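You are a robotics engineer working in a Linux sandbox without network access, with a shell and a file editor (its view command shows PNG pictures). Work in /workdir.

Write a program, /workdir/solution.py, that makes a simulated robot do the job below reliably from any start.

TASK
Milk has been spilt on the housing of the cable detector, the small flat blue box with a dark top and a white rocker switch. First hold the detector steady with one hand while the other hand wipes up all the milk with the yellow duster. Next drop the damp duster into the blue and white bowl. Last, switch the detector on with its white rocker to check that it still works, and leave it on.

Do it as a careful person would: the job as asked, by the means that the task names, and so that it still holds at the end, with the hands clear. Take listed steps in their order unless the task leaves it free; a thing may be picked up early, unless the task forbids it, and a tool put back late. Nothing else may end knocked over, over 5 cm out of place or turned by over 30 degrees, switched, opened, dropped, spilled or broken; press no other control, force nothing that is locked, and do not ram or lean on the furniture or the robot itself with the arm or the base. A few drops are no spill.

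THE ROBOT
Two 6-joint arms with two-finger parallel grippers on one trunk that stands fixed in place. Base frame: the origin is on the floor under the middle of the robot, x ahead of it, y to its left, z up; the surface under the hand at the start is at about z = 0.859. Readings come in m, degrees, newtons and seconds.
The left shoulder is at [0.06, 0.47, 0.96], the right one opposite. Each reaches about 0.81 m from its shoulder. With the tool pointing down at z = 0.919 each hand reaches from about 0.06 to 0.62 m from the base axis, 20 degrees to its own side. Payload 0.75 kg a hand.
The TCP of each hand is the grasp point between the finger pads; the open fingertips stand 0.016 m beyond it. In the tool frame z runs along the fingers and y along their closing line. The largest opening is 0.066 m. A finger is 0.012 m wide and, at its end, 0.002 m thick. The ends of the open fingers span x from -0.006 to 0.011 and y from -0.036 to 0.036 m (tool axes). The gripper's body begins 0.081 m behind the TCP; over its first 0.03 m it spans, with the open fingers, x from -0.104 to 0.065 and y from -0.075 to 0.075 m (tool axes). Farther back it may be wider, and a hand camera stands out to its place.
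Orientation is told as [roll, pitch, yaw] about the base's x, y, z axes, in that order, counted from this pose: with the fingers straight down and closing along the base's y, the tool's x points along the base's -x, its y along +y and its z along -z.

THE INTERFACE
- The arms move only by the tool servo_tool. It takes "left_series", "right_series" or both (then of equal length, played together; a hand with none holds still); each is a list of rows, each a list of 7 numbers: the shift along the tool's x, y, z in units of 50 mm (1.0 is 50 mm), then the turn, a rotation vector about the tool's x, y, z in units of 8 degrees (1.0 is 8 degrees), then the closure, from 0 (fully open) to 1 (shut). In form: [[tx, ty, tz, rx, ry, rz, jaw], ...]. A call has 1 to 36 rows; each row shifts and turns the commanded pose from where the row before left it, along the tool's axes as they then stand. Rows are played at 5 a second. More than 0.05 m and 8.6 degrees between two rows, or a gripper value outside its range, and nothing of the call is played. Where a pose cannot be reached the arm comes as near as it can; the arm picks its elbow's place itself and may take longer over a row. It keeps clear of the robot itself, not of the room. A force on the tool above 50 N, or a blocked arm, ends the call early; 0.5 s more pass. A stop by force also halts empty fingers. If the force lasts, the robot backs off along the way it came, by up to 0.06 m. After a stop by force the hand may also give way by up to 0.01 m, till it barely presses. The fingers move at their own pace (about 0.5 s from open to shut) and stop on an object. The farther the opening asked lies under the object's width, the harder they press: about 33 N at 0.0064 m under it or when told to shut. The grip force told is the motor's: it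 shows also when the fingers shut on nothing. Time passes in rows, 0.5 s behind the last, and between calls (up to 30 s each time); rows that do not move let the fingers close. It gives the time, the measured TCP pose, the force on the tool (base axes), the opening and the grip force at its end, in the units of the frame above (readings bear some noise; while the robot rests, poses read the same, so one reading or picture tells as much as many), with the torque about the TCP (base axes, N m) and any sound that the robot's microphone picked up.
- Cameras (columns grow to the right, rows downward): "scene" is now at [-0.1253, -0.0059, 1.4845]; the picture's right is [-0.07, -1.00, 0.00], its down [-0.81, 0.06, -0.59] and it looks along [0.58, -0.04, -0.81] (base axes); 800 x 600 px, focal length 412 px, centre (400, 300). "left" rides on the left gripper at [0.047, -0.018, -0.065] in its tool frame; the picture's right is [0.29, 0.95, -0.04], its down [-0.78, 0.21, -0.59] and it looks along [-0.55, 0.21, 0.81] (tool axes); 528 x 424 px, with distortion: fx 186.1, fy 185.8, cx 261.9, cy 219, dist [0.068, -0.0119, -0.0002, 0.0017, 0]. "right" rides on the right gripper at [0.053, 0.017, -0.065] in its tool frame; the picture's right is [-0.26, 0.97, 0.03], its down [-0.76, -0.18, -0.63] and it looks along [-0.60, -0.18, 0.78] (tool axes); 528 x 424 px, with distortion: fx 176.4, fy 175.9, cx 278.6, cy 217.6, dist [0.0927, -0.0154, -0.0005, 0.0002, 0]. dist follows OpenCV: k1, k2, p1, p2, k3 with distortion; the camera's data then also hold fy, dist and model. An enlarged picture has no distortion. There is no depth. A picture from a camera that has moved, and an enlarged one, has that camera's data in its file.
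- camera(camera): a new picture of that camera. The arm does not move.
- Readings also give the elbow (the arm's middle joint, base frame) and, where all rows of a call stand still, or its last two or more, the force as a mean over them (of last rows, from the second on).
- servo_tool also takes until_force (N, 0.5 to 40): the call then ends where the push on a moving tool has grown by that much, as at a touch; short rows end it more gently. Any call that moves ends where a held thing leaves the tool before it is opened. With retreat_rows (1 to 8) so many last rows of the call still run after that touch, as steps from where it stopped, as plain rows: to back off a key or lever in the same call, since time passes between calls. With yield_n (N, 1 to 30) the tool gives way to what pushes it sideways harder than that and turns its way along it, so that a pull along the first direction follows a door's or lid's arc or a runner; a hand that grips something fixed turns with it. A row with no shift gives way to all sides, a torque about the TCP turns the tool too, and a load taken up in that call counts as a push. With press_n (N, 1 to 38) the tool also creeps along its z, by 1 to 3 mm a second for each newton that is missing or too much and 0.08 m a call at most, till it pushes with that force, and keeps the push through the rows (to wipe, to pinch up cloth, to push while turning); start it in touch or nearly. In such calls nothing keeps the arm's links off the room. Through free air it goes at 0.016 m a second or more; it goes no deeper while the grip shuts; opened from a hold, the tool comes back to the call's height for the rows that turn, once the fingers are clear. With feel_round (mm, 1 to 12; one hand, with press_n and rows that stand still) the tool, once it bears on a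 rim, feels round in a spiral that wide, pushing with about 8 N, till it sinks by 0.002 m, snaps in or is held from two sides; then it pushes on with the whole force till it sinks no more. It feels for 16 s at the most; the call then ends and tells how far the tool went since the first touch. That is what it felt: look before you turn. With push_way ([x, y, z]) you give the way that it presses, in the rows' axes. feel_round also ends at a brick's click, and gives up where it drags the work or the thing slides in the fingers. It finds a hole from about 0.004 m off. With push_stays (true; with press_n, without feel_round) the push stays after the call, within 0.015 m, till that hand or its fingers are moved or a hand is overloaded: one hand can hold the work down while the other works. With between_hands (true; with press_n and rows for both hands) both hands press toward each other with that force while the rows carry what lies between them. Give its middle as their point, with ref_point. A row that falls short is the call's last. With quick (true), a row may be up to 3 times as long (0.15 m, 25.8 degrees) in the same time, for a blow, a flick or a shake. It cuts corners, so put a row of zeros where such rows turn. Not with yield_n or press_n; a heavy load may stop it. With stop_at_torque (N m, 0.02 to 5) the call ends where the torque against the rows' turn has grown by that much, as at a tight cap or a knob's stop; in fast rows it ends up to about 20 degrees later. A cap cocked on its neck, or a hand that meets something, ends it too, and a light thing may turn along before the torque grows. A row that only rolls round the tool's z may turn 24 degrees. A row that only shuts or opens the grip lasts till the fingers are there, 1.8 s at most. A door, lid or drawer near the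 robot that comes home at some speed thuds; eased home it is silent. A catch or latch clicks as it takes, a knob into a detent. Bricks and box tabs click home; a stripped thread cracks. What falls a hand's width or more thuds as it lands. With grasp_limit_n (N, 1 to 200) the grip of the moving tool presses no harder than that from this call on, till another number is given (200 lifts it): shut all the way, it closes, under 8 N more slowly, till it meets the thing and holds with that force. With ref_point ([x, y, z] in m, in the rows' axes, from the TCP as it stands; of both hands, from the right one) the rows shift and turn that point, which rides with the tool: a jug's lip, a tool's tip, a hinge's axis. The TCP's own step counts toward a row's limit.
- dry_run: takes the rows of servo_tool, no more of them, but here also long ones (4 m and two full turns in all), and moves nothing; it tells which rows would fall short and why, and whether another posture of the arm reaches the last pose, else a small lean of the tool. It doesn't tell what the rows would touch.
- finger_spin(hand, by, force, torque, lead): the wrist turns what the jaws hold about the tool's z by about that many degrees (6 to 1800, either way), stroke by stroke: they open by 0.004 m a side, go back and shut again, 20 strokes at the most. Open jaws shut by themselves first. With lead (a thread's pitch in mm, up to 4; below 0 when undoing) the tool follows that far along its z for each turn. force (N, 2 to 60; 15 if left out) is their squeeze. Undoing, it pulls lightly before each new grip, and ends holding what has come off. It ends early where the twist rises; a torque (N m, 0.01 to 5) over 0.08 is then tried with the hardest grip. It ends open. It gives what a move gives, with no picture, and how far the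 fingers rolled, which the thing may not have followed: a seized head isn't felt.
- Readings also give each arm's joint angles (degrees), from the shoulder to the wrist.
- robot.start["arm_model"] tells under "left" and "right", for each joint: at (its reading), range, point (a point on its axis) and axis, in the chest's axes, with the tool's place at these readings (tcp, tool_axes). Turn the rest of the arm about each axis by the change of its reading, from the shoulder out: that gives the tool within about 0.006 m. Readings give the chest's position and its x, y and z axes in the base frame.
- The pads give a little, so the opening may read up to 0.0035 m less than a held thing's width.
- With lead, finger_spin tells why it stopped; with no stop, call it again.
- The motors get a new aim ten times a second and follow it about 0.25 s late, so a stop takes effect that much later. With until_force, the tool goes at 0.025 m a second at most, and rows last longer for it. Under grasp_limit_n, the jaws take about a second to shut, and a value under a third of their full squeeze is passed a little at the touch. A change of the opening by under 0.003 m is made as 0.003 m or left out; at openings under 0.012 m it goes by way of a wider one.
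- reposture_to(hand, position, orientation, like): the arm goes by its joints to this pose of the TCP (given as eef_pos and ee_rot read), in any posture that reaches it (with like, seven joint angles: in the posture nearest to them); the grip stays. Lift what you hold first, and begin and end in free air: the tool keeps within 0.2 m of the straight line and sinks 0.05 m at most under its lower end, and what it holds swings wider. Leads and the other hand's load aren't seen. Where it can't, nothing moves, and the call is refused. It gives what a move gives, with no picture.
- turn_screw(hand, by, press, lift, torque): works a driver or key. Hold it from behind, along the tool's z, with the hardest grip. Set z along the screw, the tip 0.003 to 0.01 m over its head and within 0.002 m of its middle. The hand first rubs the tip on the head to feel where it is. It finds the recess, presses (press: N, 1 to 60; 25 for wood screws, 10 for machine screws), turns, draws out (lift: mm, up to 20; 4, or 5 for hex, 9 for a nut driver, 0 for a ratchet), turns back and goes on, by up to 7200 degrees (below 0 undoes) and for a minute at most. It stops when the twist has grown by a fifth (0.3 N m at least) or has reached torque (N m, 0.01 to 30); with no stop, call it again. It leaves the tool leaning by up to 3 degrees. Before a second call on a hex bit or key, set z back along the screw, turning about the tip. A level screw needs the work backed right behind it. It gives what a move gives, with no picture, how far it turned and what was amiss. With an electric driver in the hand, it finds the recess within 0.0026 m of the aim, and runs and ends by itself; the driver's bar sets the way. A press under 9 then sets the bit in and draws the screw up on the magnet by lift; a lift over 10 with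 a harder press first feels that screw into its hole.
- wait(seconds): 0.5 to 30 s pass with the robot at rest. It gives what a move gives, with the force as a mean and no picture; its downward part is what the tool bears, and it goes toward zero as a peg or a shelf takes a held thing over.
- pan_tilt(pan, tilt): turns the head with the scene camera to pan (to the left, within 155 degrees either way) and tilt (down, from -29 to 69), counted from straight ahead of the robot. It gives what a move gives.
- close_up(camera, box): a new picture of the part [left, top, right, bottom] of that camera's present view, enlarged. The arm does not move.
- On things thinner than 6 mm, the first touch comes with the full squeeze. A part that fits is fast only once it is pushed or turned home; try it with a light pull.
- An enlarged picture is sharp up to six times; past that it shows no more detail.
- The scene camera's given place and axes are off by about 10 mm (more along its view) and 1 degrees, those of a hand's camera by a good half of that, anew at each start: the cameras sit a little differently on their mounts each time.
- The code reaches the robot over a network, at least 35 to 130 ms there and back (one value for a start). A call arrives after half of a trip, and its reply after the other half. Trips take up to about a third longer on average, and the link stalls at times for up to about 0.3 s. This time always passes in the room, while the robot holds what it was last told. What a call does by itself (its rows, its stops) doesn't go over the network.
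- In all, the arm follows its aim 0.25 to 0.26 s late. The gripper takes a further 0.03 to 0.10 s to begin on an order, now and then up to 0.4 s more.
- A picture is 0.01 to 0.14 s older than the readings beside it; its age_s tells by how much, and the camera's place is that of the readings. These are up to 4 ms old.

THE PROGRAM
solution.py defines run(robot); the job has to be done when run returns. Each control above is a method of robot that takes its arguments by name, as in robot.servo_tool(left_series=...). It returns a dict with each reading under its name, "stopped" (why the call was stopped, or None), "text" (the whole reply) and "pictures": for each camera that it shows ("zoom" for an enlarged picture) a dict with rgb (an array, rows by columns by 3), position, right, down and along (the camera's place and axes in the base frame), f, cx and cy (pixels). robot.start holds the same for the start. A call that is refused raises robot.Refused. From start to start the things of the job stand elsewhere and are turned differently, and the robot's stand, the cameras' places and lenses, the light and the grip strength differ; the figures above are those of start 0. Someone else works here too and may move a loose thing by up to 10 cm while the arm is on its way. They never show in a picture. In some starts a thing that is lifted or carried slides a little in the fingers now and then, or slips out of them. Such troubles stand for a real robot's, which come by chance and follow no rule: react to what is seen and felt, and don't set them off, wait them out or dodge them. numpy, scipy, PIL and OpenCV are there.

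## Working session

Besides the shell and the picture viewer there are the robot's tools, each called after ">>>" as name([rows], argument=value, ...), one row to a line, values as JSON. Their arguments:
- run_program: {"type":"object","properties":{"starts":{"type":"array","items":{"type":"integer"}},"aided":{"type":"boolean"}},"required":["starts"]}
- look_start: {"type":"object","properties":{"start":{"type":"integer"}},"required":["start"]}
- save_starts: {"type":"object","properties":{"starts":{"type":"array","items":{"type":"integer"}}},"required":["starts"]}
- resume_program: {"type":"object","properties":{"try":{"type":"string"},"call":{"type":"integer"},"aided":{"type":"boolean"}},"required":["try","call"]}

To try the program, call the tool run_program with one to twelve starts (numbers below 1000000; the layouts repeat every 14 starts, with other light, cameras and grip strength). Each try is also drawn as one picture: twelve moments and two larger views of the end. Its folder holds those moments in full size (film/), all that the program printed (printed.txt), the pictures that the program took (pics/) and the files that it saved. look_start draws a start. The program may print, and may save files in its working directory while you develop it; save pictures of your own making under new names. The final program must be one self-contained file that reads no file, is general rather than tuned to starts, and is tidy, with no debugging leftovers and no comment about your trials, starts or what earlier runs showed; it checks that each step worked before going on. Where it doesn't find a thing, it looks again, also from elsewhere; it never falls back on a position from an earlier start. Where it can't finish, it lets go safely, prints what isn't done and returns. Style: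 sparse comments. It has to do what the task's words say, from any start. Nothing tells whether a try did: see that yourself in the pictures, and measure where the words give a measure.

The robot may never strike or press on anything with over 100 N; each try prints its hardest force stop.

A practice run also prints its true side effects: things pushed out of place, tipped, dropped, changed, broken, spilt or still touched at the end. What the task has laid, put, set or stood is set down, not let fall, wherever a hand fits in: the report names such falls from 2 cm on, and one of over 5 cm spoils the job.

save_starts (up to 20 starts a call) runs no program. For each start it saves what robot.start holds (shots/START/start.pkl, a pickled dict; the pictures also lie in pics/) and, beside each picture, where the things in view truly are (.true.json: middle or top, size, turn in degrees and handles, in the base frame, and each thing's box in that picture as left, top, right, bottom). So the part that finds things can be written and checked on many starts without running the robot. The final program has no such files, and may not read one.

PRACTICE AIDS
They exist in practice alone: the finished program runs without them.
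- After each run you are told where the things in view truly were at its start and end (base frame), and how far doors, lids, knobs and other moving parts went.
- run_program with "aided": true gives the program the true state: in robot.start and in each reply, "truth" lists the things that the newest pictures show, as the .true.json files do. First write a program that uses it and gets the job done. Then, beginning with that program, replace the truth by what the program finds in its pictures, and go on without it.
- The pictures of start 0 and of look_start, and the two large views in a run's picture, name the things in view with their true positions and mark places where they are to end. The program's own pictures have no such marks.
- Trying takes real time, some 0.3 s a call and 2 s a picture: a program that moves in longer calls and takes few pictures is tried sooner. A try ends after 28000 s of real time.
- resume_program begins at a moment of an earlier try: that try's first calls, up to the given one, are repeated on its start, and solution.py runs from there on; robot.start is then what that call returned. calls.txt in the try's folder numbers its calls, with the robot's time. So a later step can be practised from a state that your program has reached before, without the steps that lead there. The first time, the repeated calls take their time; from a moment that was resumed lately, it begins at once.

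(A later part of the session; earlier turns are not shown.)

```bash
cd /workdir && mkdir -p dev && cat > dev/mont.py <<'E'
import pickle,numpy as np,cv2,json
ims=[]
for s in range(20):
    d=pickle.load(open(f'shots/{s}/start.pkl','rb'))
    im=d['pictures']['scene']['rgb'][40:420].copy()
    cv2.putText(im,str(s),(10,30),0,1,(255,0,0),2)
    ims.append(im)
    print(s,d['head pan, tilt'] if 'head pan, tilt' in d else '',d['left_eef_pos'],d['right_eef_pos'])
    t=json.load(open(f'shots/{s}/pics/000_scene.true.json'))
    for o in (t if isinstance(t,list) else t['things']): print('   ',{k:v for k,v in o.items() if k!='box'})
for k in range(0,18,6):
    m=np.vstack([np.hstack(ims[k+i:k+i+2]) for i in (0,2,4)])
    cv2.imwrite(f'dev/m{k}.png',m[...,::-1])
E
python3 dev/mont.py
```

```text
0 [-4.1, 54.1] [0.2587, 0.1313, 1.1422] [0.2741, -0.0958, 1.1193]
    {'name': 'yellow duster', 'centre': [0.359, -0.152, 0.86], 'corners': [[0.403, -0.279, 0.86], [0.386, -0.019, 0.86], [0.316, -0.025, 0.86], [0.333, -0.283, 0.86]], 'top_z': 0.864, 'own_corners': [[0.333, -0.283, 0.86], [0.333, -0.282, 0.862], [0.318, -0.027, 0.862], [0.316, -0.025, 0.86]], 'lies_open': 0.53}
    {'name': 'cable detector', 'centre': [0.364, 0.094, 0.874], 'size': [0.15, 0.065, 0.03], 'yaw': 135.0, 'tilt': 0, 'foot_top_z': [0.859, 0.889]}
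    {'name': 'cereal bowl', 'centre': [0.566, 0.158, 0.891], 'size': [0.16, 0.157, 0.064], 'yaw': 162.0, 'tilt': 0, 'foot_top_z': [0.859, 0.923]}
    {'name': 'cable detector switch', 'centre': [0.396, 0.061, 0.893], 'handles': [[0.397, 0.061, 0.897]], 'moves': 'turns', 'axis': [-0.71, -0.7, 0.0], 'pivot': [0.396, 0.061, 0.891], 'now': -12.0, 'shut_open': [-12.0, 12.0]}
    {'name': 'vice jaw', 'centre': [0.58, -0.282, 0.959], 'moves': 'slides', 'axis': [-0.07, 1.0, 0.0], 'now': 0.0, 'shut_open': [0.0, 0.064]}
    {'name': 'moisture meter', 'centre': [0.304, 0.455, 0.872], 'size': [0.144, 0.05, 0.026], 'yaw': -98.0, 'tilt': 0, 'foot_top_z': [0.859, 0.885]}
1 [12.3, 42.3] [0.2921, 0.2008, 1.126] [0.3005, -0.4697, 1.1579]
    {'name': 'yellow duster', 'centre': [0.349, -0.091, 0.865], 'corners': [[0.39, -0.219, 0.865], [0.379, 0.041, 0.864], [0.31, 0.036, 0.865], [0.32, -0.222, 0.864]], 'top_z': 0.869, 'own_corners': [[0.32, -0.222, 0.864], [0.32, -0.221, 0.866], [0.311, 0.034, 0.866], [0.31, 0.036, 0.865]], 'lies_open': 0.53}
    {'name': 'cable detector', 'centre': [0.343, 0.124, 0.879], 'size': [0.15, 0.065, 0.03], 'yaw': 121.0, 'tilt': 0, 'foot_top_z': [0.864, 0.894]}
    {'name': 'cereal bowl', 'centre': [0.546, 0.168, 0.899], 'size': [0.147, 0.145, 0.072], 'yaw': 57.0, 'tilt': 0, 'foot_top_z': [0.864, 0.935]}
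    {'name': 'cable detector switch', 'centre': [0.366, 0.085, 0.898], 'handles': [[0.366, 0.084, 0.901]], 'moves': 'turns', 'axis': [-0.86, -0.51, 0.0], 'pivot': [0.366, 0.086, 0.896], 'now': -12.0, 'shut_open': [-12.0, 12.0]}
    {'name': 'vice jaw', 'centre': [0.567, -0.226, 0.964], 'moves': 'slides', 'axis': [-0.05, 1.0, 0.0], 'now': 0.0, 'shut_open': [0.0, 0.064]}
    {'name': 'moisture meter', 'centre': [0.306, 0.528, 0.877], 'size': [0.144, 0.05, 0.026], 'yaw': -113.0, 'tilt': 0, 'foot_top_z': [0.864, 0.89]}
    {'name': 'vice handle', 'centre': [0.599, -0.305, 0.908], 'handles': [[0.637, -0.332, 0.908]], 'moves': 'turns', 'axis': [-0.05, 1.0, 0.0], 'pivot': [0.57, -0.28, 0.908], 'now': 0.0, 'shut_open': [0.0, 2880.0]}
    {'name': 'moisture meter switch', 'centre': [0.323, 0.571, 0.894], 'handles': [[0.324, 0.572, 0.897]], 'moves': 'turns', 'axis': [0.92, -0.38, 0.0], 'pivot': [0.323, 0.571, 0.892], 'now': -12.0, 'shut_open': [-12.0, 12.0]}
2 [-8.0, 59.0] [0.2912, 0.2032, 1.1307] [0.2806, -0.075, 1.1291]
    {'name': 'yellow duster', 'centre': [0.306, -0.14, 0.87], 'corners': [[0.343, -0.27, 0.87], [0.341, -0.009, 0.87], [0.271, -0.012, 0.87], [0.273, -0.27, 0.87]], 'top_z': 0.874, 'own_corners': [[0.273, -0.27, 0.87], [0.273, -0.269, 0.871], [0.273, -0.014, 0.871], [0.271, -0.012, 0.87]], 'lies_open': 0.53}
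    {'name': 'cable detector', 'centre': [0.304, 0.102, 0.884], 'size': [0.15, 0.065, 0.03], 'yaw': 66.0, 'tilt': 0, 'foot_top_z': [0.869, 0.899]}
    {'name': 'cereal bowl', 'centre': [0.461, 0.121, 0.9], 'size': [0.16, 0.158, 0.063], 'yaw': 99.0, 'tilt': 0, 'foot_top_z': [0.869, 0.932]}
    {'name': 'cable detector switch', 'centre': [0.285, 0.061, 0.903], 'handles': [[0.285, 0.06, 0.907]], 'moves': 'turns', 'axis': [-0.91, 0.41, 0.0], 'pivot': [0.285, 0.061, 0.901], 'now': -12.0, 'shut_open': [-12.0, 12.0]}
    {'name': 'vice jaw', 'centre': [0.519, -0.283, 0.969], 'moves': 'slides', 'axis': [-0.01, 1.0, 0.0], 'now': 0.0, 'shut_open': [0.0, 0.064]}
    {'name': 'moisture meter', 'centre': [0.276, 0.48, 0.882], 'size': [0.144, 0.05, 0.026], 'yaw': -89.0, 'tilt': 0, 'foot_top_z': [0.869, 0.895]}
    {'name': 'moisture meter switch', 'centre': [0.275, 0.527, 0.899], 'handles': [[0.275, 0.528, 0.903]], 'moves': 'turns', 'axis': [1.0, 0.02, 0.0], 'pivot': [0.275, 0.526, 0.897], 'now': -12.0, 'shut_open': [-12.0, 12.0]}
    {'name': 'oak block', 'centre': [0.666, 0.092, 0.911], 'size': [0.12, 0.05, 0.085], 'yaw': -55.0, 'tilt': 0, 'foot_top_z': [0.869, 0.954]}
3 [-2.6, 46.4] [0.3001, 0.1893, 1.1293] [0.2823, -0.0678, 1.1276]
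    {'name': 'yellow duster', 'centre': [0.371, -0.173, 0.869], 'corners': [[0.417, -0.3, 0.869], [0.397, -0.04, 0.868], [0.328, -0.047, 0.869], [0.347, -0.305, 0.868]], 'top_z': 0.873, 'own_corners': [[0.347, -0.305, 0.868], [0.347, -0.304, 0.87], [0.33, -0.05, 0.87], [0.328, -0.047, 0.869]], 'lies_open': 0.53}
    {'name': 'cable detector', 'centre': [0.374, 0.045, 0.882], 'size': [0.15, 0.065, 0.03], 'yaw': -38.0, 'tilt': 0, 'foot_top_z': [0.867, 0.897]}
    {'name': 'cereal bowl', 'centre': [0.68, 0.182, 0.904], 'size': [0.153, 0.151, 0.072], 'yaw': 80.0, 'tilt': 0, 'foot_top_z': [0.867, 0.94]}
    {'name': 'cable detector switch', 'centre': [0.338, 0.073, 0.901], 'handles': [[0.337, 0.074, 0.905]], 'moves': 'turns', 'axis': [0.62, 0.78, 0.0], 'pivot': [0.338, 0.073, 0.899], 'now': -12.0, 'shut_open': [-12.0, 12.0]}
    {'name': 'moisture meter', 'centre': [0.315, 0.456, 0.88], 'size': [0.144, 0.05, 0.026], 'yaw': -92.0, 'tilt': 0, 'foot_top_z': [0.867, 0.893]}
    {'name': 'moisture meter switch', 'centre': [0.317, 0.502, 0.897], 'handles': [[0.317, 0.503, 0.901]], 'moves': 'turns', 'axis': [1.0, -0.04, 0.0], 'pivot': [0.317, 0.502, 0.895], 'now': -12.0, 'shut_open': [-12.0, 12.0]}
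    {'name': 'vice jaw', 'centre': [0.594, -0.301, 0.967], 'moves': 'slides', 'axis': [-0.08, 1.0, 0.0], 'now': 0.0, 'shut_open': [0.0, 0.064]}
4 [-4.6, 51.2] [0.2583, 0.133, 1.1154] [0.2728, -0.1014, 1.1136]
    {'name': 'yellow duster', 'centre': [0.337, -0.132, 0.855], 'corners': [[0.364, -0.264, 0.855], [0.381, -0.004, 0.854], [0.312, -0.001, 0.854], [0.294, -0.259, 0.854]], 'top_z': 0.859, 'own_corners': [[0.294, -0.259, 0.854], [0.295, -0.258, 0.856], [0.313, -0.004, 0.856], [0.312, -0.001, 0.854]], 'lies_open': 0.53}
    {'name': 'cable detector', 'centre': [0.348, 0.088, 0.868], 'size': [0.15, 0.065, 0.03], 'yaw': 69.0, 'tilt': 0, 'foot_top_z': [0.853, 0.883]}
    {'name': 'cereal bowl', 'centre': [0.532, 0.147, 0.887], 'size': [0.153, 0.15, 0.067], 'yaw': 117.0, 'tilt': 0, 'foot_top_z': [0.853, 0.92]}
    {'name': 'cable detector switch', 'centre': [0.332, 0.046, 0.887], 'handles': [[0.332, 0.045, 0.891]], 'moves': 'turns', 'axis': [-0.93, 0.36, 0.0], 'pivot': [0.332, 0.046, 0.885], 'now': -12.0, 'shut_open': [-12.0, 12.0]}
    {'name': 'vice jaw', 'centre': [0.539, -0.29, 0.953], 'moves': 'slides', 'axis': [0.06, 1.0, 0.0], 'now': 0.0, 'shut_open': [0.0, 0.064]}
5 [-2.4, 51.4] [0.2855, 0.2101, 1.1143] [0.2876, -0.0418, 1.1124]
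    {'name': 'yellow duster', 'centre': [0.421, -0.129, 0.854], 'corners': [[0.468, -0.255, 0.854], [0.446, 0.005, 0.853], [0.376, -0.003, 0.853], [0.398, -0.261, 0.853]], 'top_z': 0.858, 'own_corners': [[0.398, -0.261, 0.853], [0.398, -0.26, 0.855], [0.378, -0.005, 0.855], [0.376, -0.003, 0.853]], 'lies_open': 0.53}
    {'name': 'cable detector', 'centre': [0.409, 0.118, 0.867], 'size': [0.15, 0.065, 0.03], 'yaw': -39.0, 'tilt': 0, 'foot_top_z': [0.852, 0.882]}
    {'name': 'cereal bowl', 'centre': [0.716, 0.226, 0.887], 'size': [0.162, 0.16, 0.069], 'yaw': 0.0, 'tilt': 0, 'foot_top_z': [0.852, 0.922]}
    {'name': 'cable detector switch', 'centre': [0.374, 0.147, 0.886], 'handles': [[0.373, 0.148, 0.89]], 'moves': 'turns', 'axis': [0.64, 0.77, 0.0], 'pivot': [0.374, 0.147, 0.884], 'now': -12.0, 'shut_open': [-12.0, 12.0]}
    {'name': 'moisture meter', 'centre': [0.362, 0.501, 0.865], 'size': [0.144, 0.05, 0.026], 'yaw': -130.0, 'tilt': 0, 'foot_top_z': [0.852, 0.878]}
    {'name': 'moisture meter switch', 'centre': [0.391, 0.537, 0.882], 'handles': [[0.392, 0.538, 0.886]], 'moves': 'turns', 'axis': [0.77, -0.64, 0.0], 'pivot': [0.391, 0.537, 0.88], 'now': -12.0, 'shut_open': [-12.0, 12.0]}
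    {'name': 'vice jaw', 'centre': [0.645, -0.254, 0.952], 'moves': 'slides', 'axis': [-0.09, 1.0, 0.0], 'now': 0.0, 'shut_open': [0.0, 0.064]}
6 [-5.0, 43.4] [0.3447, 0.3139, 1.1206] [0.2875, -0.0407, 1.1244]
    {'name': 'yellow duster', 'centre': [0.294, -0.112, 0.86], 'corners': [[0.329, -0.243, 0.86], [0.33, 0.019, 0.86], [0.26, 0.017, 0.86], [0.259, -0.242, 0.86]], 'top_z': 0.864, 'own_corners': [[0.259, -0.242, 0.86], [0.259, -0.241, 0.861], [0.262, 0.014, 0.861], [0.26, 0.017, 0.86]], 'lies_open': 0.53}
    {'name': 'cable detector', 'centre': [0.299, 0.133, 0.874], 'size': [0.15, 0.065, 0.03], 'yaw': -37.0, 'tilt': 0, 'foot_top_z': [0.859, 0.889]}
    {'name': 'cereal bowl', 'centre': [0.514, 0.104, 0.894], 'size': [0.14, 0.138, 0.07], 'yaw': -97.0, 'tilt': 0, 'foot_top_z': [0.859, 0.929]}
    {'name': 'cable detector switch', 'centre': [0.262, 0.16, 0.893], 'handles': [[0.262, 0.161, 0.897]], 'moves': 'turns', 'axis': [0.6, 0.8, 0.0], 'pivot': [0.263, 0.16, 0.891], 'now': -12.0, 'shut_open': [-12.0, 12.0]}
    {'name': 'moisture meter', 'centre': [0.287, 0.501, 0.872], 'size': [0.144, 0.05, 0.026], 'yaw': -80.0, 'tilt': 0, 'foot_top_z': [0.859, 0.885]}
    {'name': 'moisture meter switch', 'centre': [0.279, 0.547, 0.889], 'handles': [[0.279, 0.548, 0.893]], 'moves': 'turns', 'axis': [0.98, 0.18, 0.0], 'pivot': [0.279, 0.547, 0.887], 'now': -12.0, 'shut_open': [-12.0, 12.0]}
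    {'name': 'vice jaw', 'centre': [0.506, -0.257, 0.959], 'moves': 'slides', 'axis': [0.0, 1.0, 0.0], 'now': 0.0, 'shut_open': [0.0, 0.064]}
    {'name': 'painted skirting length', 'centre': [0.554, 0.559, 0.87], 'size': [0.42, 0.12, 0.022], 'yaw': -94.0, 'tilt': 0, 'foot_top_z': [0.859, 0.881]}
    {'name': 'pipe press', 'centre': [0.334, 0.74, 1.016], 'size': [0.215, 0.083, 0.21], 'yaw': -175.0, 'tilt': 180, 'foot_top_z': [0.911, 1.121], 'handles': [[0.344, 0.738, 0.976]]}
    {'name': 'pipe press trigger', 'centre': [0.309, 0.736, 1.013], 'handles': [[0.305, 0.735, 1.011]], 'moves': 'slides', 'axis': [1.0, 0.08, 0.0], 'now': -0.0, 'shut_open': [0.0, 0.008]}
7 [8.9, 51.3] [0.2973, 0.1944, 1.1504] [0.2799, -0.0788, 1.1261]
    {'name': 'yellow duster', 'centre': [0.297, -0.148, 0.867], 'corners': [[0.327, -0.279, 0.867], [0.338, -0.018, 0.867], [0.268, -0.018, 0.867], [0.257, -0.276, 0.867]], 'top_z': 0.871, 'own_corners': [[0.257, -0.276, 0.867], [0.258, -0.275, 0.869], [0.27, -0.02, 0.869], [0.268, -0.018, 0.867]], 'lies_open': 0.53}
    {'name': 'cable detector', 'centre': [0.315, 0.082, 0.881], 'size': [0.15, 0.065, 0.03], 'yaw': -92.0, 'tilt': 0, 'foot_top_z': [0.866, 0.896]}
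    {'name': 'cereal bowl', 'centre': [0.483, 0.126, 0.9], 'size': [0.153, 0.15, 0.067], 'yaw': 168.0, 'tilt': 0, 'foot_top_z': [0.866, 0.933]}
    {'name': 'cable detector switch', 'centre': [0.317, 0.127, 0.9], 'handles': [[0.317, 0.128, 0.904]], 'moves': 'turns', 'axis': [1.0, -0.03, 0.0], 'pivot': [0.317, 0.127, 0.898], 'now': -12.0, 'shut_open': [-12.0, 12.0]}
    {'name': 'vice jaw', 'centre': [0.503, -0.3, 0.966], 'moves': 'slides', 'axis': [0.03, 1.0, 0.0], 'now': 0.0, 'shut_open': [0.0, 0.064]}
    {'name': 'moisture meter', 'centre': [0.311, 0.461, 0.879], 'size': [0.144, 0.05, 0.026], 'yaw': -53.0, 'tilt': 0, 'foot_top_z': [0.866, 0.892]}
    {'name': 'moisture meter switch', 'centre': [0.283, 0.498, 0.896], 'handles': [[0.283, 0.498, 0.9]], 'moves': 'turns', 'axis': [0.8, 0.6, 0.0], 'pivot': [0.283, 0.497, 0.894], 'now': -12.0, 'shut_open': [-12.0, 12.0]}
    {'name': 'oak block', 'centre': [0.653, 0.021, 0.908], 'size': [0.12, 0.05, 0.085], 'yaw': 42.0, 'tilt': 0, 'foot_top_z': [0.866, 0.951]}
    {'name': 'vice handle', 'centre': [0.529, -0.382, 0.91], 'handles': [[0.565, -0.411, 0.91]], 'moves': 'turns', 'axis': [0.03, 1.0, 0.0], 'pivot': [0.502, -0.354, 0.91], 'now': 0.0, 'shut_open': [0.0, 2880.0]}
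8 [-5.2, 53.2] [0.3132, 0.1666, 1.1181] [0.2831, -0.0659, 1.1169]
    {'name': 'yellow duster', 'centre': [0.383, -0.153, 0.858], 'corners': [[0.433, -0.278, 0.858], [0.404, -0.019, 0.858], [0.335, -0.028, 0.858], [0.363, -0.285, 0.858]], 'top_z': 0.862, 'own_corners': [[0.363, -0.285, 0.858], [0.363, -0.284, 0.859], [0.337, -0.03, 0.859], [0.335, -0.028, 0.858]], 'lies_open': 0.53}
    {'name': 'cable detector', 'centre': [0.355, 0.083, 0.872], 'size': [0.15, 0.065, 0.03], 'yaw': 147.0, 'tilt': 0, 'foot_top_z': [0.857, 0.887]}
    {'name': 'cereal bowl', 'centre': [0.629, 0.203, 0.89], 'size': [0.149, 0.146, 0.066], 'yaw': 1.0, 'tilt': 0, 'foot_top_z': [0.857, 0.923]}
    {'name': 'cable detector switch', 'centre': [0.393, 0.058, 0.891], 'handles': [[0.393, 0.058, 0.895]], 'moves': 'turns', 'axis': [-0.54, -0.84, 0.0], 'pivot': [0.392, 0.058, 0.889], 'now': -12.0, 'shut_open': [-12.0, 12.0]}
    {'name': 'moisture meter', 'centre': [0.308, 0.459, 0.87], 'size': [0.144, 0.05, 0.026], 'yaw': -139.0, 'tilt': 0, 'foot_top_z': [0.857, 0.883]}
    {'name': 'moisture meter switch', 'centre': [0.342, 0.489, 0.887], 'handles': [[0.343, 0.49, 0.891]], 'moves': 'turns', 'axis': [0.66, -0.75, 0.0], 'pivot': [0.342, 0.489, 0.885], 'now': -12.0, 'shut_open': [-12.0, 12.0]}
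    {'name': 'vice jaw', 'centre': [0.61, -0.273, 0.957], 'moves': 'slides', 'axis': [-0.12, 0.99, 0.0], 'now': 0.0, 'shut_open': [0.0, 0.064]}
9 [6.9, 56.3] [0.3117, 0.1692, 1.1307] [0.2736, -0.0981, 1.1526]
    {'name': 'yellow duster', 'centre': [0.288, -0.124, 0.87], 'corners': [[0.317, -0.256, 0.87], [0.33, 0.005, 0.87], [0.26, 0.006, 0.87], [0.247, -0.252, 0.87]], 'top_z': 0.874, 'own_corners': [[0.247, -0.252, 0.87], [0.248, -0.251, 0.872], [0.262, 0.004, 0.872], [0.26, 0.006, 0.87]], 'lies_open': 0.53}
    {'name': 'cable detector', 'centre': [0.323, 0.11, 0.884], 'size': [0.15, 0.065, 0.03], 'yaw': 91.0, 'tilt': 0, 'foot_top_z': [0.869, 0.899]}
    {'name': 'cereal bowl', 'centre': [0.499, 0.133, 0.9], 'size': [0.141, 0.138, 0.063], 'yaw': 65.0, 'tilt': 0, 'foot_top_z': [0.869, 0.932]}
    {'name': 'cable detector switch', 'centre': [0.324, 0.064, 0.903], 'handles': [[0.324, 0.063, 0.907]], 'moves': 'turns', 'axis': [-1.0, -0.02, 0.0], 'pivot': [0.324, 0.065, 0.901], 'now': -12.0, 'shut_open': [-12.0, 12.0]}
    {'name': 'vice jaw', 'centre': [0.493, -0.278, 0.969], 'moves': 'slides', 'axis': [0.04, 1.0, 0.0], 'now': 0.0, 'shut_open': [0.0, 0.064]}
    {'name': 'moisture meter', 'centre': [0.318, 0.499, 0.882], 'size': [0.144, 0.05, 0.026], 'yaw': -81.0, 'tilt': 0, 'foot_top_z': [0.869, 0.895]}
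    {'name': 'vice handle', 'centre': [0.518, -0.361, 0.913], 'handles': [[0.553, -0.39, 0.913]], 'moves': 'turns', 'axis': [0.04, 1.0, 0.0], 'pivot': [0.491, -0.333, 0.913], 'now': 0.0, 'shut_open': [0.0, 2880.0]}
    {'name': 'moisture meter switch', 'centre': [0.31, 0.544, 0.899], 'handles': [[0.31, 0.545, 0.903]], 'moves': 'turns', 'axis': [0.99, 0.16, 0.0], 'pivot': [0.31, 0.544, 0.897], 'now': -12.0, 'shut_open': [-12.0, 12.0]}
10 [-17.5, 59.5] [0.27, 0.1066, 1.1142] [0.2785, -0.0809, 1.1138]
    {'name': 'yellow duster', 'centre': [0.285, -0.175, 0.855], 'corners': [[0.319, -0.306, 0.855], [0.323, -0.045, 0.855], [0.253, -0.046, 0.855], [0.249, -0.304, 0.855]], 'top_z': 0.859, 'own_corners': [[0.249, -0.304, 0.855], [0.25, -0.304, 0.856], [0.255, -0.048, 0.857], [0.253, -0.046, 0.855]], 'lies_open': 0.53}
    {'name': 'cable detector', 'centre': [0.304, 0.053, 0.869], 'size': [0.15, 0.065, 0.03], 'yaw': 123.0, 'tilt': 0, 'foot_top_z': [0.854, 0.884]}
    {'name': 'cereal bowl', 'centre': [0.48, 0.135, 0.891], 'size': [0.154, 0.152, 0.073], 'yaw': -91.0, 'tilt': 0, 'foot_top_z': [0.854, 0.927]}
    {'name': 'cable detector switch', 'centre': [0.329, 0.015, 0.888], 'handles': [[0.329, 0.014, 0.892]], 'moves': 'turns', 'axis': [-0.84, -0.55, 0.0], 'pivot': [0.329, 0.015, 0.886], 'now': -12.0, 'shut_open': [-12.0, 12.0]}
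    {'name': 'vice jaw', 'centre': [0.496, -0.322, 0.954], 'moves': 'slides', 'axis': [0.01, 1.0, 0.0], 'now': 0.0, 'shut_open': [0.0, 0.064]}
    {'name': 'oak block', 'centre': [0.607, 0.027, 0.896], 'size': [0.12, 0.05, 0.085], 'yaw': -5.0, 'tilt': 0, 'foot_top_z': [0.854, 0.939]}
    {'name': 'moisture meter', 'centre': [0.292, 0.453, 0.867], 'size': [0.144, 0.05, 0.026], 'yaw': -63.0, 'tilt': 0, 'foot_top_z': [0.854, 0.88]}
11 [-13.1, 42.6] [0.2949, 0.1966, 1.1255] [0.2796, -0.0796, 1.1246]
    {'name': 'yellow duster', 'centre': [0.291, -0.14, 0.866], 'corners': [[0.318, -0.272, 0.865], [0.336, -0.011, 0.865], [0.266, -0.009, 0.865], [0.248, -0.267, 0.865]], 'top_z': 0.87, 'own_corners': [[0.248, -0.267, 0.865], [0.249, -0.266, 0.867], [0.268, -0.011, 0.867], [0.266, -0.009, 0.865]], 'lies_open': 0.53}
    {'name': 'cable detector', 'centre': [0.312, 0.098, 0.879], 'size': [0.15, 0.065, 0.03], 'yaw': 115.0, 'tilt': 0, 'foot_top_z': [0.864, 0.894]}
    {'name': 'cereal bowl', 'centre': [0.51, 0.154, 0.897], 'size': [0.142, 0.14, 0.067], 'yaw': 48.0, 'tilt': 0, 'foot_top_z': [0.864, 0.931]}
    {'name': 'cable detector switch', 'centre': [0.331, 0.057, 0.898], 'handles': [[0.332, 0.056, 0.902]], 'moves': 'turns', 'axis': [-0.9, -0.43, 0.0], 'pivot': [0.331, 0.057, 0.896], 'now': -12.0, 'shut_open': [-12.0, 12.0]}
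    {'name': 'vice jaw', 'centre': [0.493, -0.298, 0.964], 'moves': 'slides', 'axis': [0.06, 1.0, 0.0], 'now': 0.0, 'shut_open': [0.0, 0.064]}
    {'name': 'moisture meter', 'centre': [0.313, 0.471, 0.877], 'size': [0.144, 0.05, 0.026], 'yaw': -115.0, 'tilt': 0, 'foot_top_z': [0.864, 0.89]}
    {'name': 'moisture meter switch', 'centre': [0.332, 0.513, 0.894], 'handles': [[0.333, 0.514, 0.898]], 'moves': 'turns', 'axis': [0.91, -0.42, 0.0], 'pivot': [0.332, 0.513, 0.892], 'now': -12.0, 'shut_open': [-12.0, 12.0]}
    {'name': 'oak block', 'centre': [0.657, 0.07, 0.907], 'size': [0.12, 0.05, 0.085], 'yaw': 40.0, 'tilt': 0, 'foot_top_z': [0.864, 0.949]}
    {'name': 'vice handle', 'centre': [0.516, -0.38, 0.908], 'handles': [[0.551, -0.411, 0.908]], 'moves': 'turns', 'axis': [0.06, 1.0, 0.0], 'pivot': [0.49, -0.352, 0.908], 'now': 0.0, 'shut_open': [0.0, 2880.0]}
12 [-5.4, 35.5] [0.2831, 0.2134, 1.1256] [0.2874, -0.0439, 1.1235]
    {'name': 'yellow duster', 'centre': [0.432, -0.154, 0.865], 'corners': [[0.476, -0.282, 0.864], [0.46, -0.021, 0.864], [0.39, -0.028, 0.864], [0.406, -0.286, 0.864]], 'top_z': 0.869, 'own_corners': [[0.406, -0.286, 0.864], [0.406, -0.285, 0.866], [0.392, -0.03, 0.866], [0.39, -0.028, 0.864]], 'lies_open': 0.53}
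    {'name': 'cable detector', 'centre': [0.428, 0.067, 0.878], 'size': [0.15, 0.065, 0.03], 'yaw': -75.0, 'tilt': 0, 'foot_top_z': [0.863, 0.893]}
    {'name': 'cereal bowl', 'centre': [0.615, 0.178, 0.897], 'size': [0.15, 0.148, 0.068], 'yaw': -46.0, 'tilt': 0, 'foot_top_z': [0.863, 0.931]}
    {'name': 'cable detector switch', 'centre': [0.416, 0.111, 0.897], 'handles': [[0.416, 0.112, 0.901]], 'moves': 'turns', 'axis': [0.97, 0.26, 0.0], 'pivot': [0.417, 0.111, 0.895], 'now': -12.0, 'shut_open': [-12.0, 12.0]}
    {'name': 'moisture meter', 'centre': [0.38, 0.477, 0.876], 'size': [0.144, 0.05, 0.026], 'yaw': -58.0, 'tilt': 0, 'foot_top_z': [0.863, 0.889]}
    {'name': 'moisture meter switch', 'centre': [0.356, 0.516, 0.893], 'handles': [[0.355, 0.517, 0.897]], 'moves': 'turns', 'axis': [0.84, 0.54, 0.0], 'pivot': [0.356, 0.516, 0.891], 'now': -12.0, 'shut_open': [-12.0, 12.0]}
13 [7.8, 48.5] [0.3106, 0.1719, 1.1266] [0.2766, -0.0881, 1.1259]
    {'name': 'yellow duster', 'centre': [0.335, -0.157, 0.867], 'corners': [[0.376, -0.286, 0.867], [0.364, -0.025, 0.866], [0.295, -0.03, 0.867], [0.306, -0.289, 0.866]], 'top_z': 0.871, 'own_corners': [[0.306, -0.289, 0.866], [0.307, -0.288, 0.868], [0.297, -0.033, 0.868], [0.295, -0.03, 0.867]], 'lies_open': 0.53}
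    {'name': 'cable detector', 'centre': [0.352, 0.078, 0.88], 'size': [0.15, 0.065, 0.03], 'yaw': -16.0, 'tilt': 0, 'foot_top_z': [0.865, 0.895]}
    {'name': 'cereal bowl', 'centre': [0.604, 0.186, 0.899], 'size': [0.147, 0.145, 0.067], 'yaw': -172.0, 'tilt': 0, 'foot_top_z': [0.865, 0.932]}
    {'name': 'cable detector switch', 'centre': [0.309, 0.09, 0.899], 'handles': [[0.308, 0.09, 0.903]], 'moves': 'turns', 'axis': [0.27, 0.96, 0.0], 'pivot': [0.309, 0.09, 0.897], 'now': -12.0, 'shut_open': [-12.0, 12.0]}
    {'name': 'vice jaw', 'centre': [0.553, -0.291, 0.966], 'moves': 'slides', 'axis': [-0.05, 1.0, 0.0], 'now': 0.0, 'shut_open': [0.0, 0.064]}
    {'name': 'moisture meter', 'centre': [0.294, 0.476, 0.878], 'size': [0.144, 0.05, 0.026], 'yaw': -49.0, 'tilt': 0, 'foot_top_z': [0.865, 0.891]}
    {'name': 'moisture meter switch', 'centre': [0.263, 0.511, 0.895], 'handles': [[0.263, 0.512, 0.899]], 'moves': 'turns', 'axis': [0.76, 0.66, 0.0], 'pivot': [0.264, 0.511, 0.893], 'now': -12.0, 'shut_open': [-12.0, 12.0]}
14 [-15.5, 59.4] [0.3075, 0.1755, 1.1455] [0.2771, -0.0871, 1.1192]
    {'name': 'yellow duster', 'centre': [0.359, -0.152, 0.86], 'corners': [[0.403, -0.279, 0.86], [0.386, -0.019, 0.86], [0.316, -0.026, 0.86], [0.333, -0.283, 0.86]], 'top_z': 0.864, 'own_corners': [[0.333, -0.283, 0.86], [0.333, -0.283, 0.862], [0.318, -0.028, 0.862], [0.316, -0.026, 0.86]], 'lies_open': 0.53}
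    {'name': 'cable detector', 'centre': [0.364, 0.093, 0.874], 'size': [0.15, 0.065, 0.03], 'yaw': 135.0, 'tilt': 0, 'foot_top_z': [0.859, 0.889]}
    {'name': 'cereal bowl', 'centre': [0.566, 0.157, 0.891], 'size': [0.16, 0.157, 0.064], 'yaw': 162.0, 'tilt': 0, 'foot_top_z': [0.859, 0.923]}
    {'name': 'cable detector switch', 'centre': [0.396, 0.061, 0.893], 'handles': [[0.397, 0.06, 0.897]], 'moves': 'turns', 'axis': [-0.71, -0.7, 0.0], 'pivot': [0.396, 0.061, 0.891], 'now': -12.0, 'shut_open': [-12.0, 12.0]}
    {'name': 'vice jaw', 'centre': [0.58, -0.282, 0.959], 'moves': 'slides', 'axis': [-0.07, 1.0, 0.0], 'now': 0.0, 'shut_open': [0.0, 0.064]}
    {'name': 'moisture meter', 'centre': [0.304, 0.455, 0.872], 'size': [0.144, 0.05, 0.026], 'yaw': -98.0, 'tilt': 0, 'foot_top_z': [0.859, 0.885]}
    {'name': 'moisture meter switch', 'centre': [0.31, 0.501, 0.889], 'handles': [[0.31, 0.502, 0.893]], 'moves': 'turns', 'axis': [0.99, -0.13, 0.0], 'pivot': [0.31, 0.5, 0.887], 'now': -12.0, 'shut_open': [-12.0, 12.0]}
15 [16.0, 41.0] [0.3216, 0.2672, 1.1263] [0.3002, -0.4699, 1.1578]
    {'name': 'yellow duster', 'centre': [0.349, -0.091, 0.865], 'corners': [[0.39, -0.219, 0.865], [0.379, 0.041, 0.864], [0.31, 0.036, 0.865], [0.32, -0.222, 0.864]], 'top_z': 0.869, 'own_corners': [[0.32, -0.222, 0.864], [0.32, -0.221, 0.866], [0.311, 0.034, 0.866], [0.31, 0.036, 0.865]], 'lies_open': 0.53}
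    {'name': 'cable detector', 'centre': [0.343, 0.124, 0.879], 'size': [0.15, 0.065, 0.03], 'yaw': 121.0, 'tilt': 0, 'foot_top_z': [0.864, 0.894]}
    {'name': 'cereal bowl', 'centre': [0.546, 0.168, 0.899], 'size': [0.147, 0.145, 0.072], 'yaw': 57.0, 'tilt': 0, 'foot_top_z': [0.864, 0.935]}
    {'name': 'cable detector switch', 'centre': [0.366, 0.085, 0.898], 'handles': [[0.366, 0.084, 0.901]], 'moves': 'turns', 'axis': [-0.86, -0.51, 0.0], 'pivot': [0.366, 0.086, 0.896], 'now': -12.0, 'shut_open': [-12.0, 12.0]}
    {'name': 'moisture meter', 'centre': [0.306, 0.528, 0.877], 'size': [0.144, 0.05, 0.026], 'yaw': -113.0, 'tilt': 0, 'foot_top_z': [0.864, 0.89]}
    {'name': 'moisture meter switch', 'centre': [0.323, 0.571, 0.894], 'handles': [[0.324, 0.572, 0.897]], 'moves': 'turns', 'axis': [0.92, -0.38, 0.0], 'pivot': [0.323, 0.571, 0.892], 'now': -12.0, 'shut_open': [-12.0, 12.0]}
    {'name': 'vice jaw', 'centre': [0.567, -0.226, 0.964], 'moves': 'slides', 'axis': [-0.05, 1.0, 0.0], 'now': 0.0, 'shut_open': [0.0, 0.064]}
    {'name': 'vice handle', 'centre': [0.599, -0.305, 0.908], 'handles': [[0.637, -0.332, 0.908]], 'moves': 'turns', 'axis': [-0.05, 1.0, 0.0], 'pivot': [0.57, -0.28, 0.908], 'now': 0.0, 'shut_open': [0.0, 2880.0]}
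    {'name': 'painted skirting length', 'centre': [0.563, 0.548, 0.875], 'size': [0.42, 0.12, 0.022], 'yaw': -92.0, 'tilt': 0, 'foot_top_z': [0.864, 0.886]}
16 [8.5, 50.8] [0.3027, 0.1849, 1.1302] [0.279, -0.0799, 1.1291]
    {'name': 'yellow duster', 'centre': [0.306, -0.14, 0.87], 'corners': [[0.343, -0.27, 0.87], [0.341, -0.009, 0.87], [0.271, -0.012, 0.87], [0.273, -0.27, 0.87]], 'top_z': 0.874, 'own_corners': [[0.273, -0.27, 0.87], [0.273, -0.269, 0.871], [0.273, -0.014, 0.871], [0.271, -0.012, 0.87]], 'lies_open': 0.53}
    {'name': 'cable detector', 'centre': [0.304, 0.102, 0.884], 'size': [0.15, 0.065, 0.03], 'yaw': 66.0, 'tilt': 0, 'foot_top_z': [0.869, 0.899]}
    {'name': 'cereal bowl', 'centre': [0.461, 0.121, 0.9], 'size': [0.16, 0.158, 0.063], 'yaw': 99.0, 'tilt': 0, 'foot_top_z': [0.869, 0.932]}
    {'name': 'cable detector switch', 'centre': [0.285, 0.061, 0.903], 'handles': [[0.285, 0.06, 0.907]], 'moves': 'turns', 'axis': [-0.91, 0.41, 0.0], 'pivot': [0.285, 0.061, 0.901], 'now': -12.0, 'shut_open': [-12.0, 12.0]}
    {'name': 'vice jaw', 'centre': [0.519, -0.283, 0.969], 'moves': 'slides', 'axis': [-0.01, 1.0, 0.0], 'now': 0.0, 'shut_open': [0.0, 0.064]}
    {'name': 'moisture meter', 'centre': [0.276, 0.48, 0.882], 'size': [0.144, 0.05, 0.026], 'yaw': -89.0, 'tilt': 0, 'foot_top_z': [0.869, 0.895]}
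    {'name': 'moisture meter switch', 'centre': [0.275, 0.527, 0.899], 'handles': [[0.275, 0.528, 0.903]], 'moves': 'turns', 'axis': [1.0, 0.02, 0.0], 'pivot': [0.275, 0.526, 0.897], 'now': -12.0, 'shut_open': [-12.0, 12.0]}
    {'name': 'oak block', 'centre': [0.666, 0.092, 0.911], 'size': [0.12, 0.05, 0.085], 'yaw': -55.0, 'tilt': 0, 'foot_top_z': [0.869, 0.954]}
17 [-9.6, 50.1] [0.2641, 0.121, 1.1293] [0.28, -0.0774, 1.128]
    {'name': 'yellow duster', 'centre': [0.371, -0.173, 0.869], 'corners': [[0.417, -0.3, 0.869], [0.397, -0.04, 0.868], [0.328, -0.047, 0.869], [0.347, -0.305, 0.868]], 'top_z': 0.873, 'own_corners': [[0.347, -0.305, 0.868], [0.347, -0.304, 0.87], [0.33, -0.05, 0.87], [0.328, -0.047, 0.869]], 'lies_open': 0.53}
    {'name': 'cable detector', 'centre': [0.374, 0.045, 0.882], 'size': [0.15, 0.065, 0.03], 'yaw': -38.0, 'tilt': 0, 'foot_top_z': [0.867, 0.897]}
    {'name': 'cereal bowl', 'centre': [0.68, 0.182, 0.904], 'size': [0.153, 0.151, 0.072], 'yaw': 80.0, 'tilt': 0, 'foot_top_z': [0.867, 0.94]}
    {'name': 'cable detector switch', 'centre': [0.338, 0.073, 0.901], 'handles': [[0.337, 0.074, 0.905]], 'moves': 'turns', 'axis': [0.62, 0.78, 0.0], 'pivot': [0.338, 0.073, 0.899], 'now': -12.0, 'shut_open': [-12.0, 12.0]}
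    {'name': 'vice jaw', 'centre': [0.594, -0.301, 0.967], 'moves': 'slides', 'axis': [-0.08, 1.0, 0.0], 'now': 0.0, 'shut_open': [0.0, 0.064]}
    {'name': 'moisture meter', 'centre': [0.315, 0.456, 0.88], 'size': [0.144, 0.05, 0.026], 'yaw': -92.0, 'tilt': 0, 'foot_top_z': [0.867, 0.893]}
18 [1.7, 41.0] [0.2954, 0.196, 1.1153] [0.2832, -0.0663, 1.1131]
    {'name': 'yellow duster', 'centre': [0.337, -0.132, 0.855], 'corners': [[0.364, -0.264, 0.855], [0.381, -0.004, 0.854], [0.312, -0.001, 0.854], [0.294, -0.259, 0.854]], 'top_z': 0.859, 'own_corners': [[0.294, -0.259, 0.854], [0.295, -0.258, 0.856], [0.313, -0.004, 0.856], [0.312, -0.001, 0.854]], 'lies_open': 0.53}
    {'name': 'cable detector', 'centre': [0.348, 0.088, 0.868], 'size': [0.15, 0.065, 0.03], 'yaw': 69.0, 'tilt': 0, 'foot_top_z': [0.853, 0.883]}
    {'name': 'cereal bowl', 'centre': [0.532, 0.147, 0.887], 'size': [0.153, 0.15, 0.067], 'yaw': 117.0, 'tilt': 0, 'foot_top_z': [0.853, 0.92]}
    {'name': 'cable detector switch', 'centre': [0.332, 0.046, 0.887], 'handles': [[0.332, 0.045, 0.891]], 'moves': 'turns', 'axis': [-0.93, 0.36, 0.0], 'pivot': [0.332, 0.046, 0.885], 'now': -12.0, 'shut_open': [-12.0, 12.0]}
    {'name': 'vice jaw', 'centre': [0.539, -0.29, 0.953], 'moves': 'slides', 'axis': [0.06, 1.0, 0.0], 'now': 0.0, 'shut_open': [0.0, 0.064]}
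    {'name': 'moisture meter', 'centre': [0.354, 0.5, 0.866], 'size': [0.144, 0.05, 0.026], 'yaw': -97.0, 'tilt': 0, 'foot_top_z': [0.853, 0.879]}
    {'name': 'moisture meter switch', 'centre': [0.36, 0.546, 0.883], 'handles': [[0.36, 0.547, 0.887]], 'moves': 'turns', 'axis': [0.99, -0.13, 0.0], 'pivot': [0.36, 0.546, 0.881], 'now': -12.0, 'shut_open': [-12.0, 12.0]}
19 [1.5, 47.0] [0.3493, 0.29, 1.1146] [0.3005, -0.4702, 1.1578]
    {'name': 'yellow duster', 'centre': [0.421, -0.129, 0.854], 'corners': [[0.468, -0.255, 0.854], [0.446, 0.005, 0.853], [0.376, -0.003, 0.853], [0.398, -0.261, 0.853]], 'top_z': 0.858, 'own_corners': [[0.398, -0.261, 0.853], [0.398, -0.26, 0.855], [0.378, -0.005, 0.855], [0.376, -0.003, 0.853]], 'lies_open': 0.53}
    {'name': 'cable detector', 'centre': [0.409, 0.118, 0.867], 'size': [0.15, 0.065, 0.03], 'yaw': -39.0, 'tilt': 0, 'foot_top_z': [0.852, 0.882]}
    {'name': 'cereal bowl', 'centre': [0.716, 0.226, 0.887], 'size': [0.162, 0.16, 0.069], 'yaw': 0.0, 'tilt': 0, 'foot_top_z': [0.852, 0.922]}
    {'name': 'cable detector switch', 'centre': [0.374, 0.147, 0.886], 'handles': [[0.373, 0.148, 0.89]], 'moves': 'turns', 'axis': [0.64, 0.77, 0.0], 'pivot': [0.374, 0.147, 0.884], 'now': -12.0, 'shut_open': [-12.0, 12.0]}
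    {'name': 'moisture meter', 'centre': [0.362, 0.501, 0.865], 'size': [0.144, 0.05, 0.026], 'yaw': -130.0, 'tilt': 0, 'foot_top_z': [0.852, 0.878]}
    {'name': 'moisture meter switch', 'centre': [0.391, 0.537, 0.882], 'handles': [[0.392, 0.538, 0.886]], 'moves': 'turns', 'axis': [0.77, -0.64, 0.0], 'pivot': [0.391, 0.537, 0.88], 'now': -12.0, 'shut_open': [-12.0, 12.0]}
    {'name': 'pipe press trigger', 'centre': [0.364, 0.717, 1.007], 'handles': [[0.359, 0.717, 1.005]], 'moves': 'slides', 'axis': [0.99, 0.16, 0.0], 'now': -0.0, 'shut_open': [0.0, 0.008]}
```

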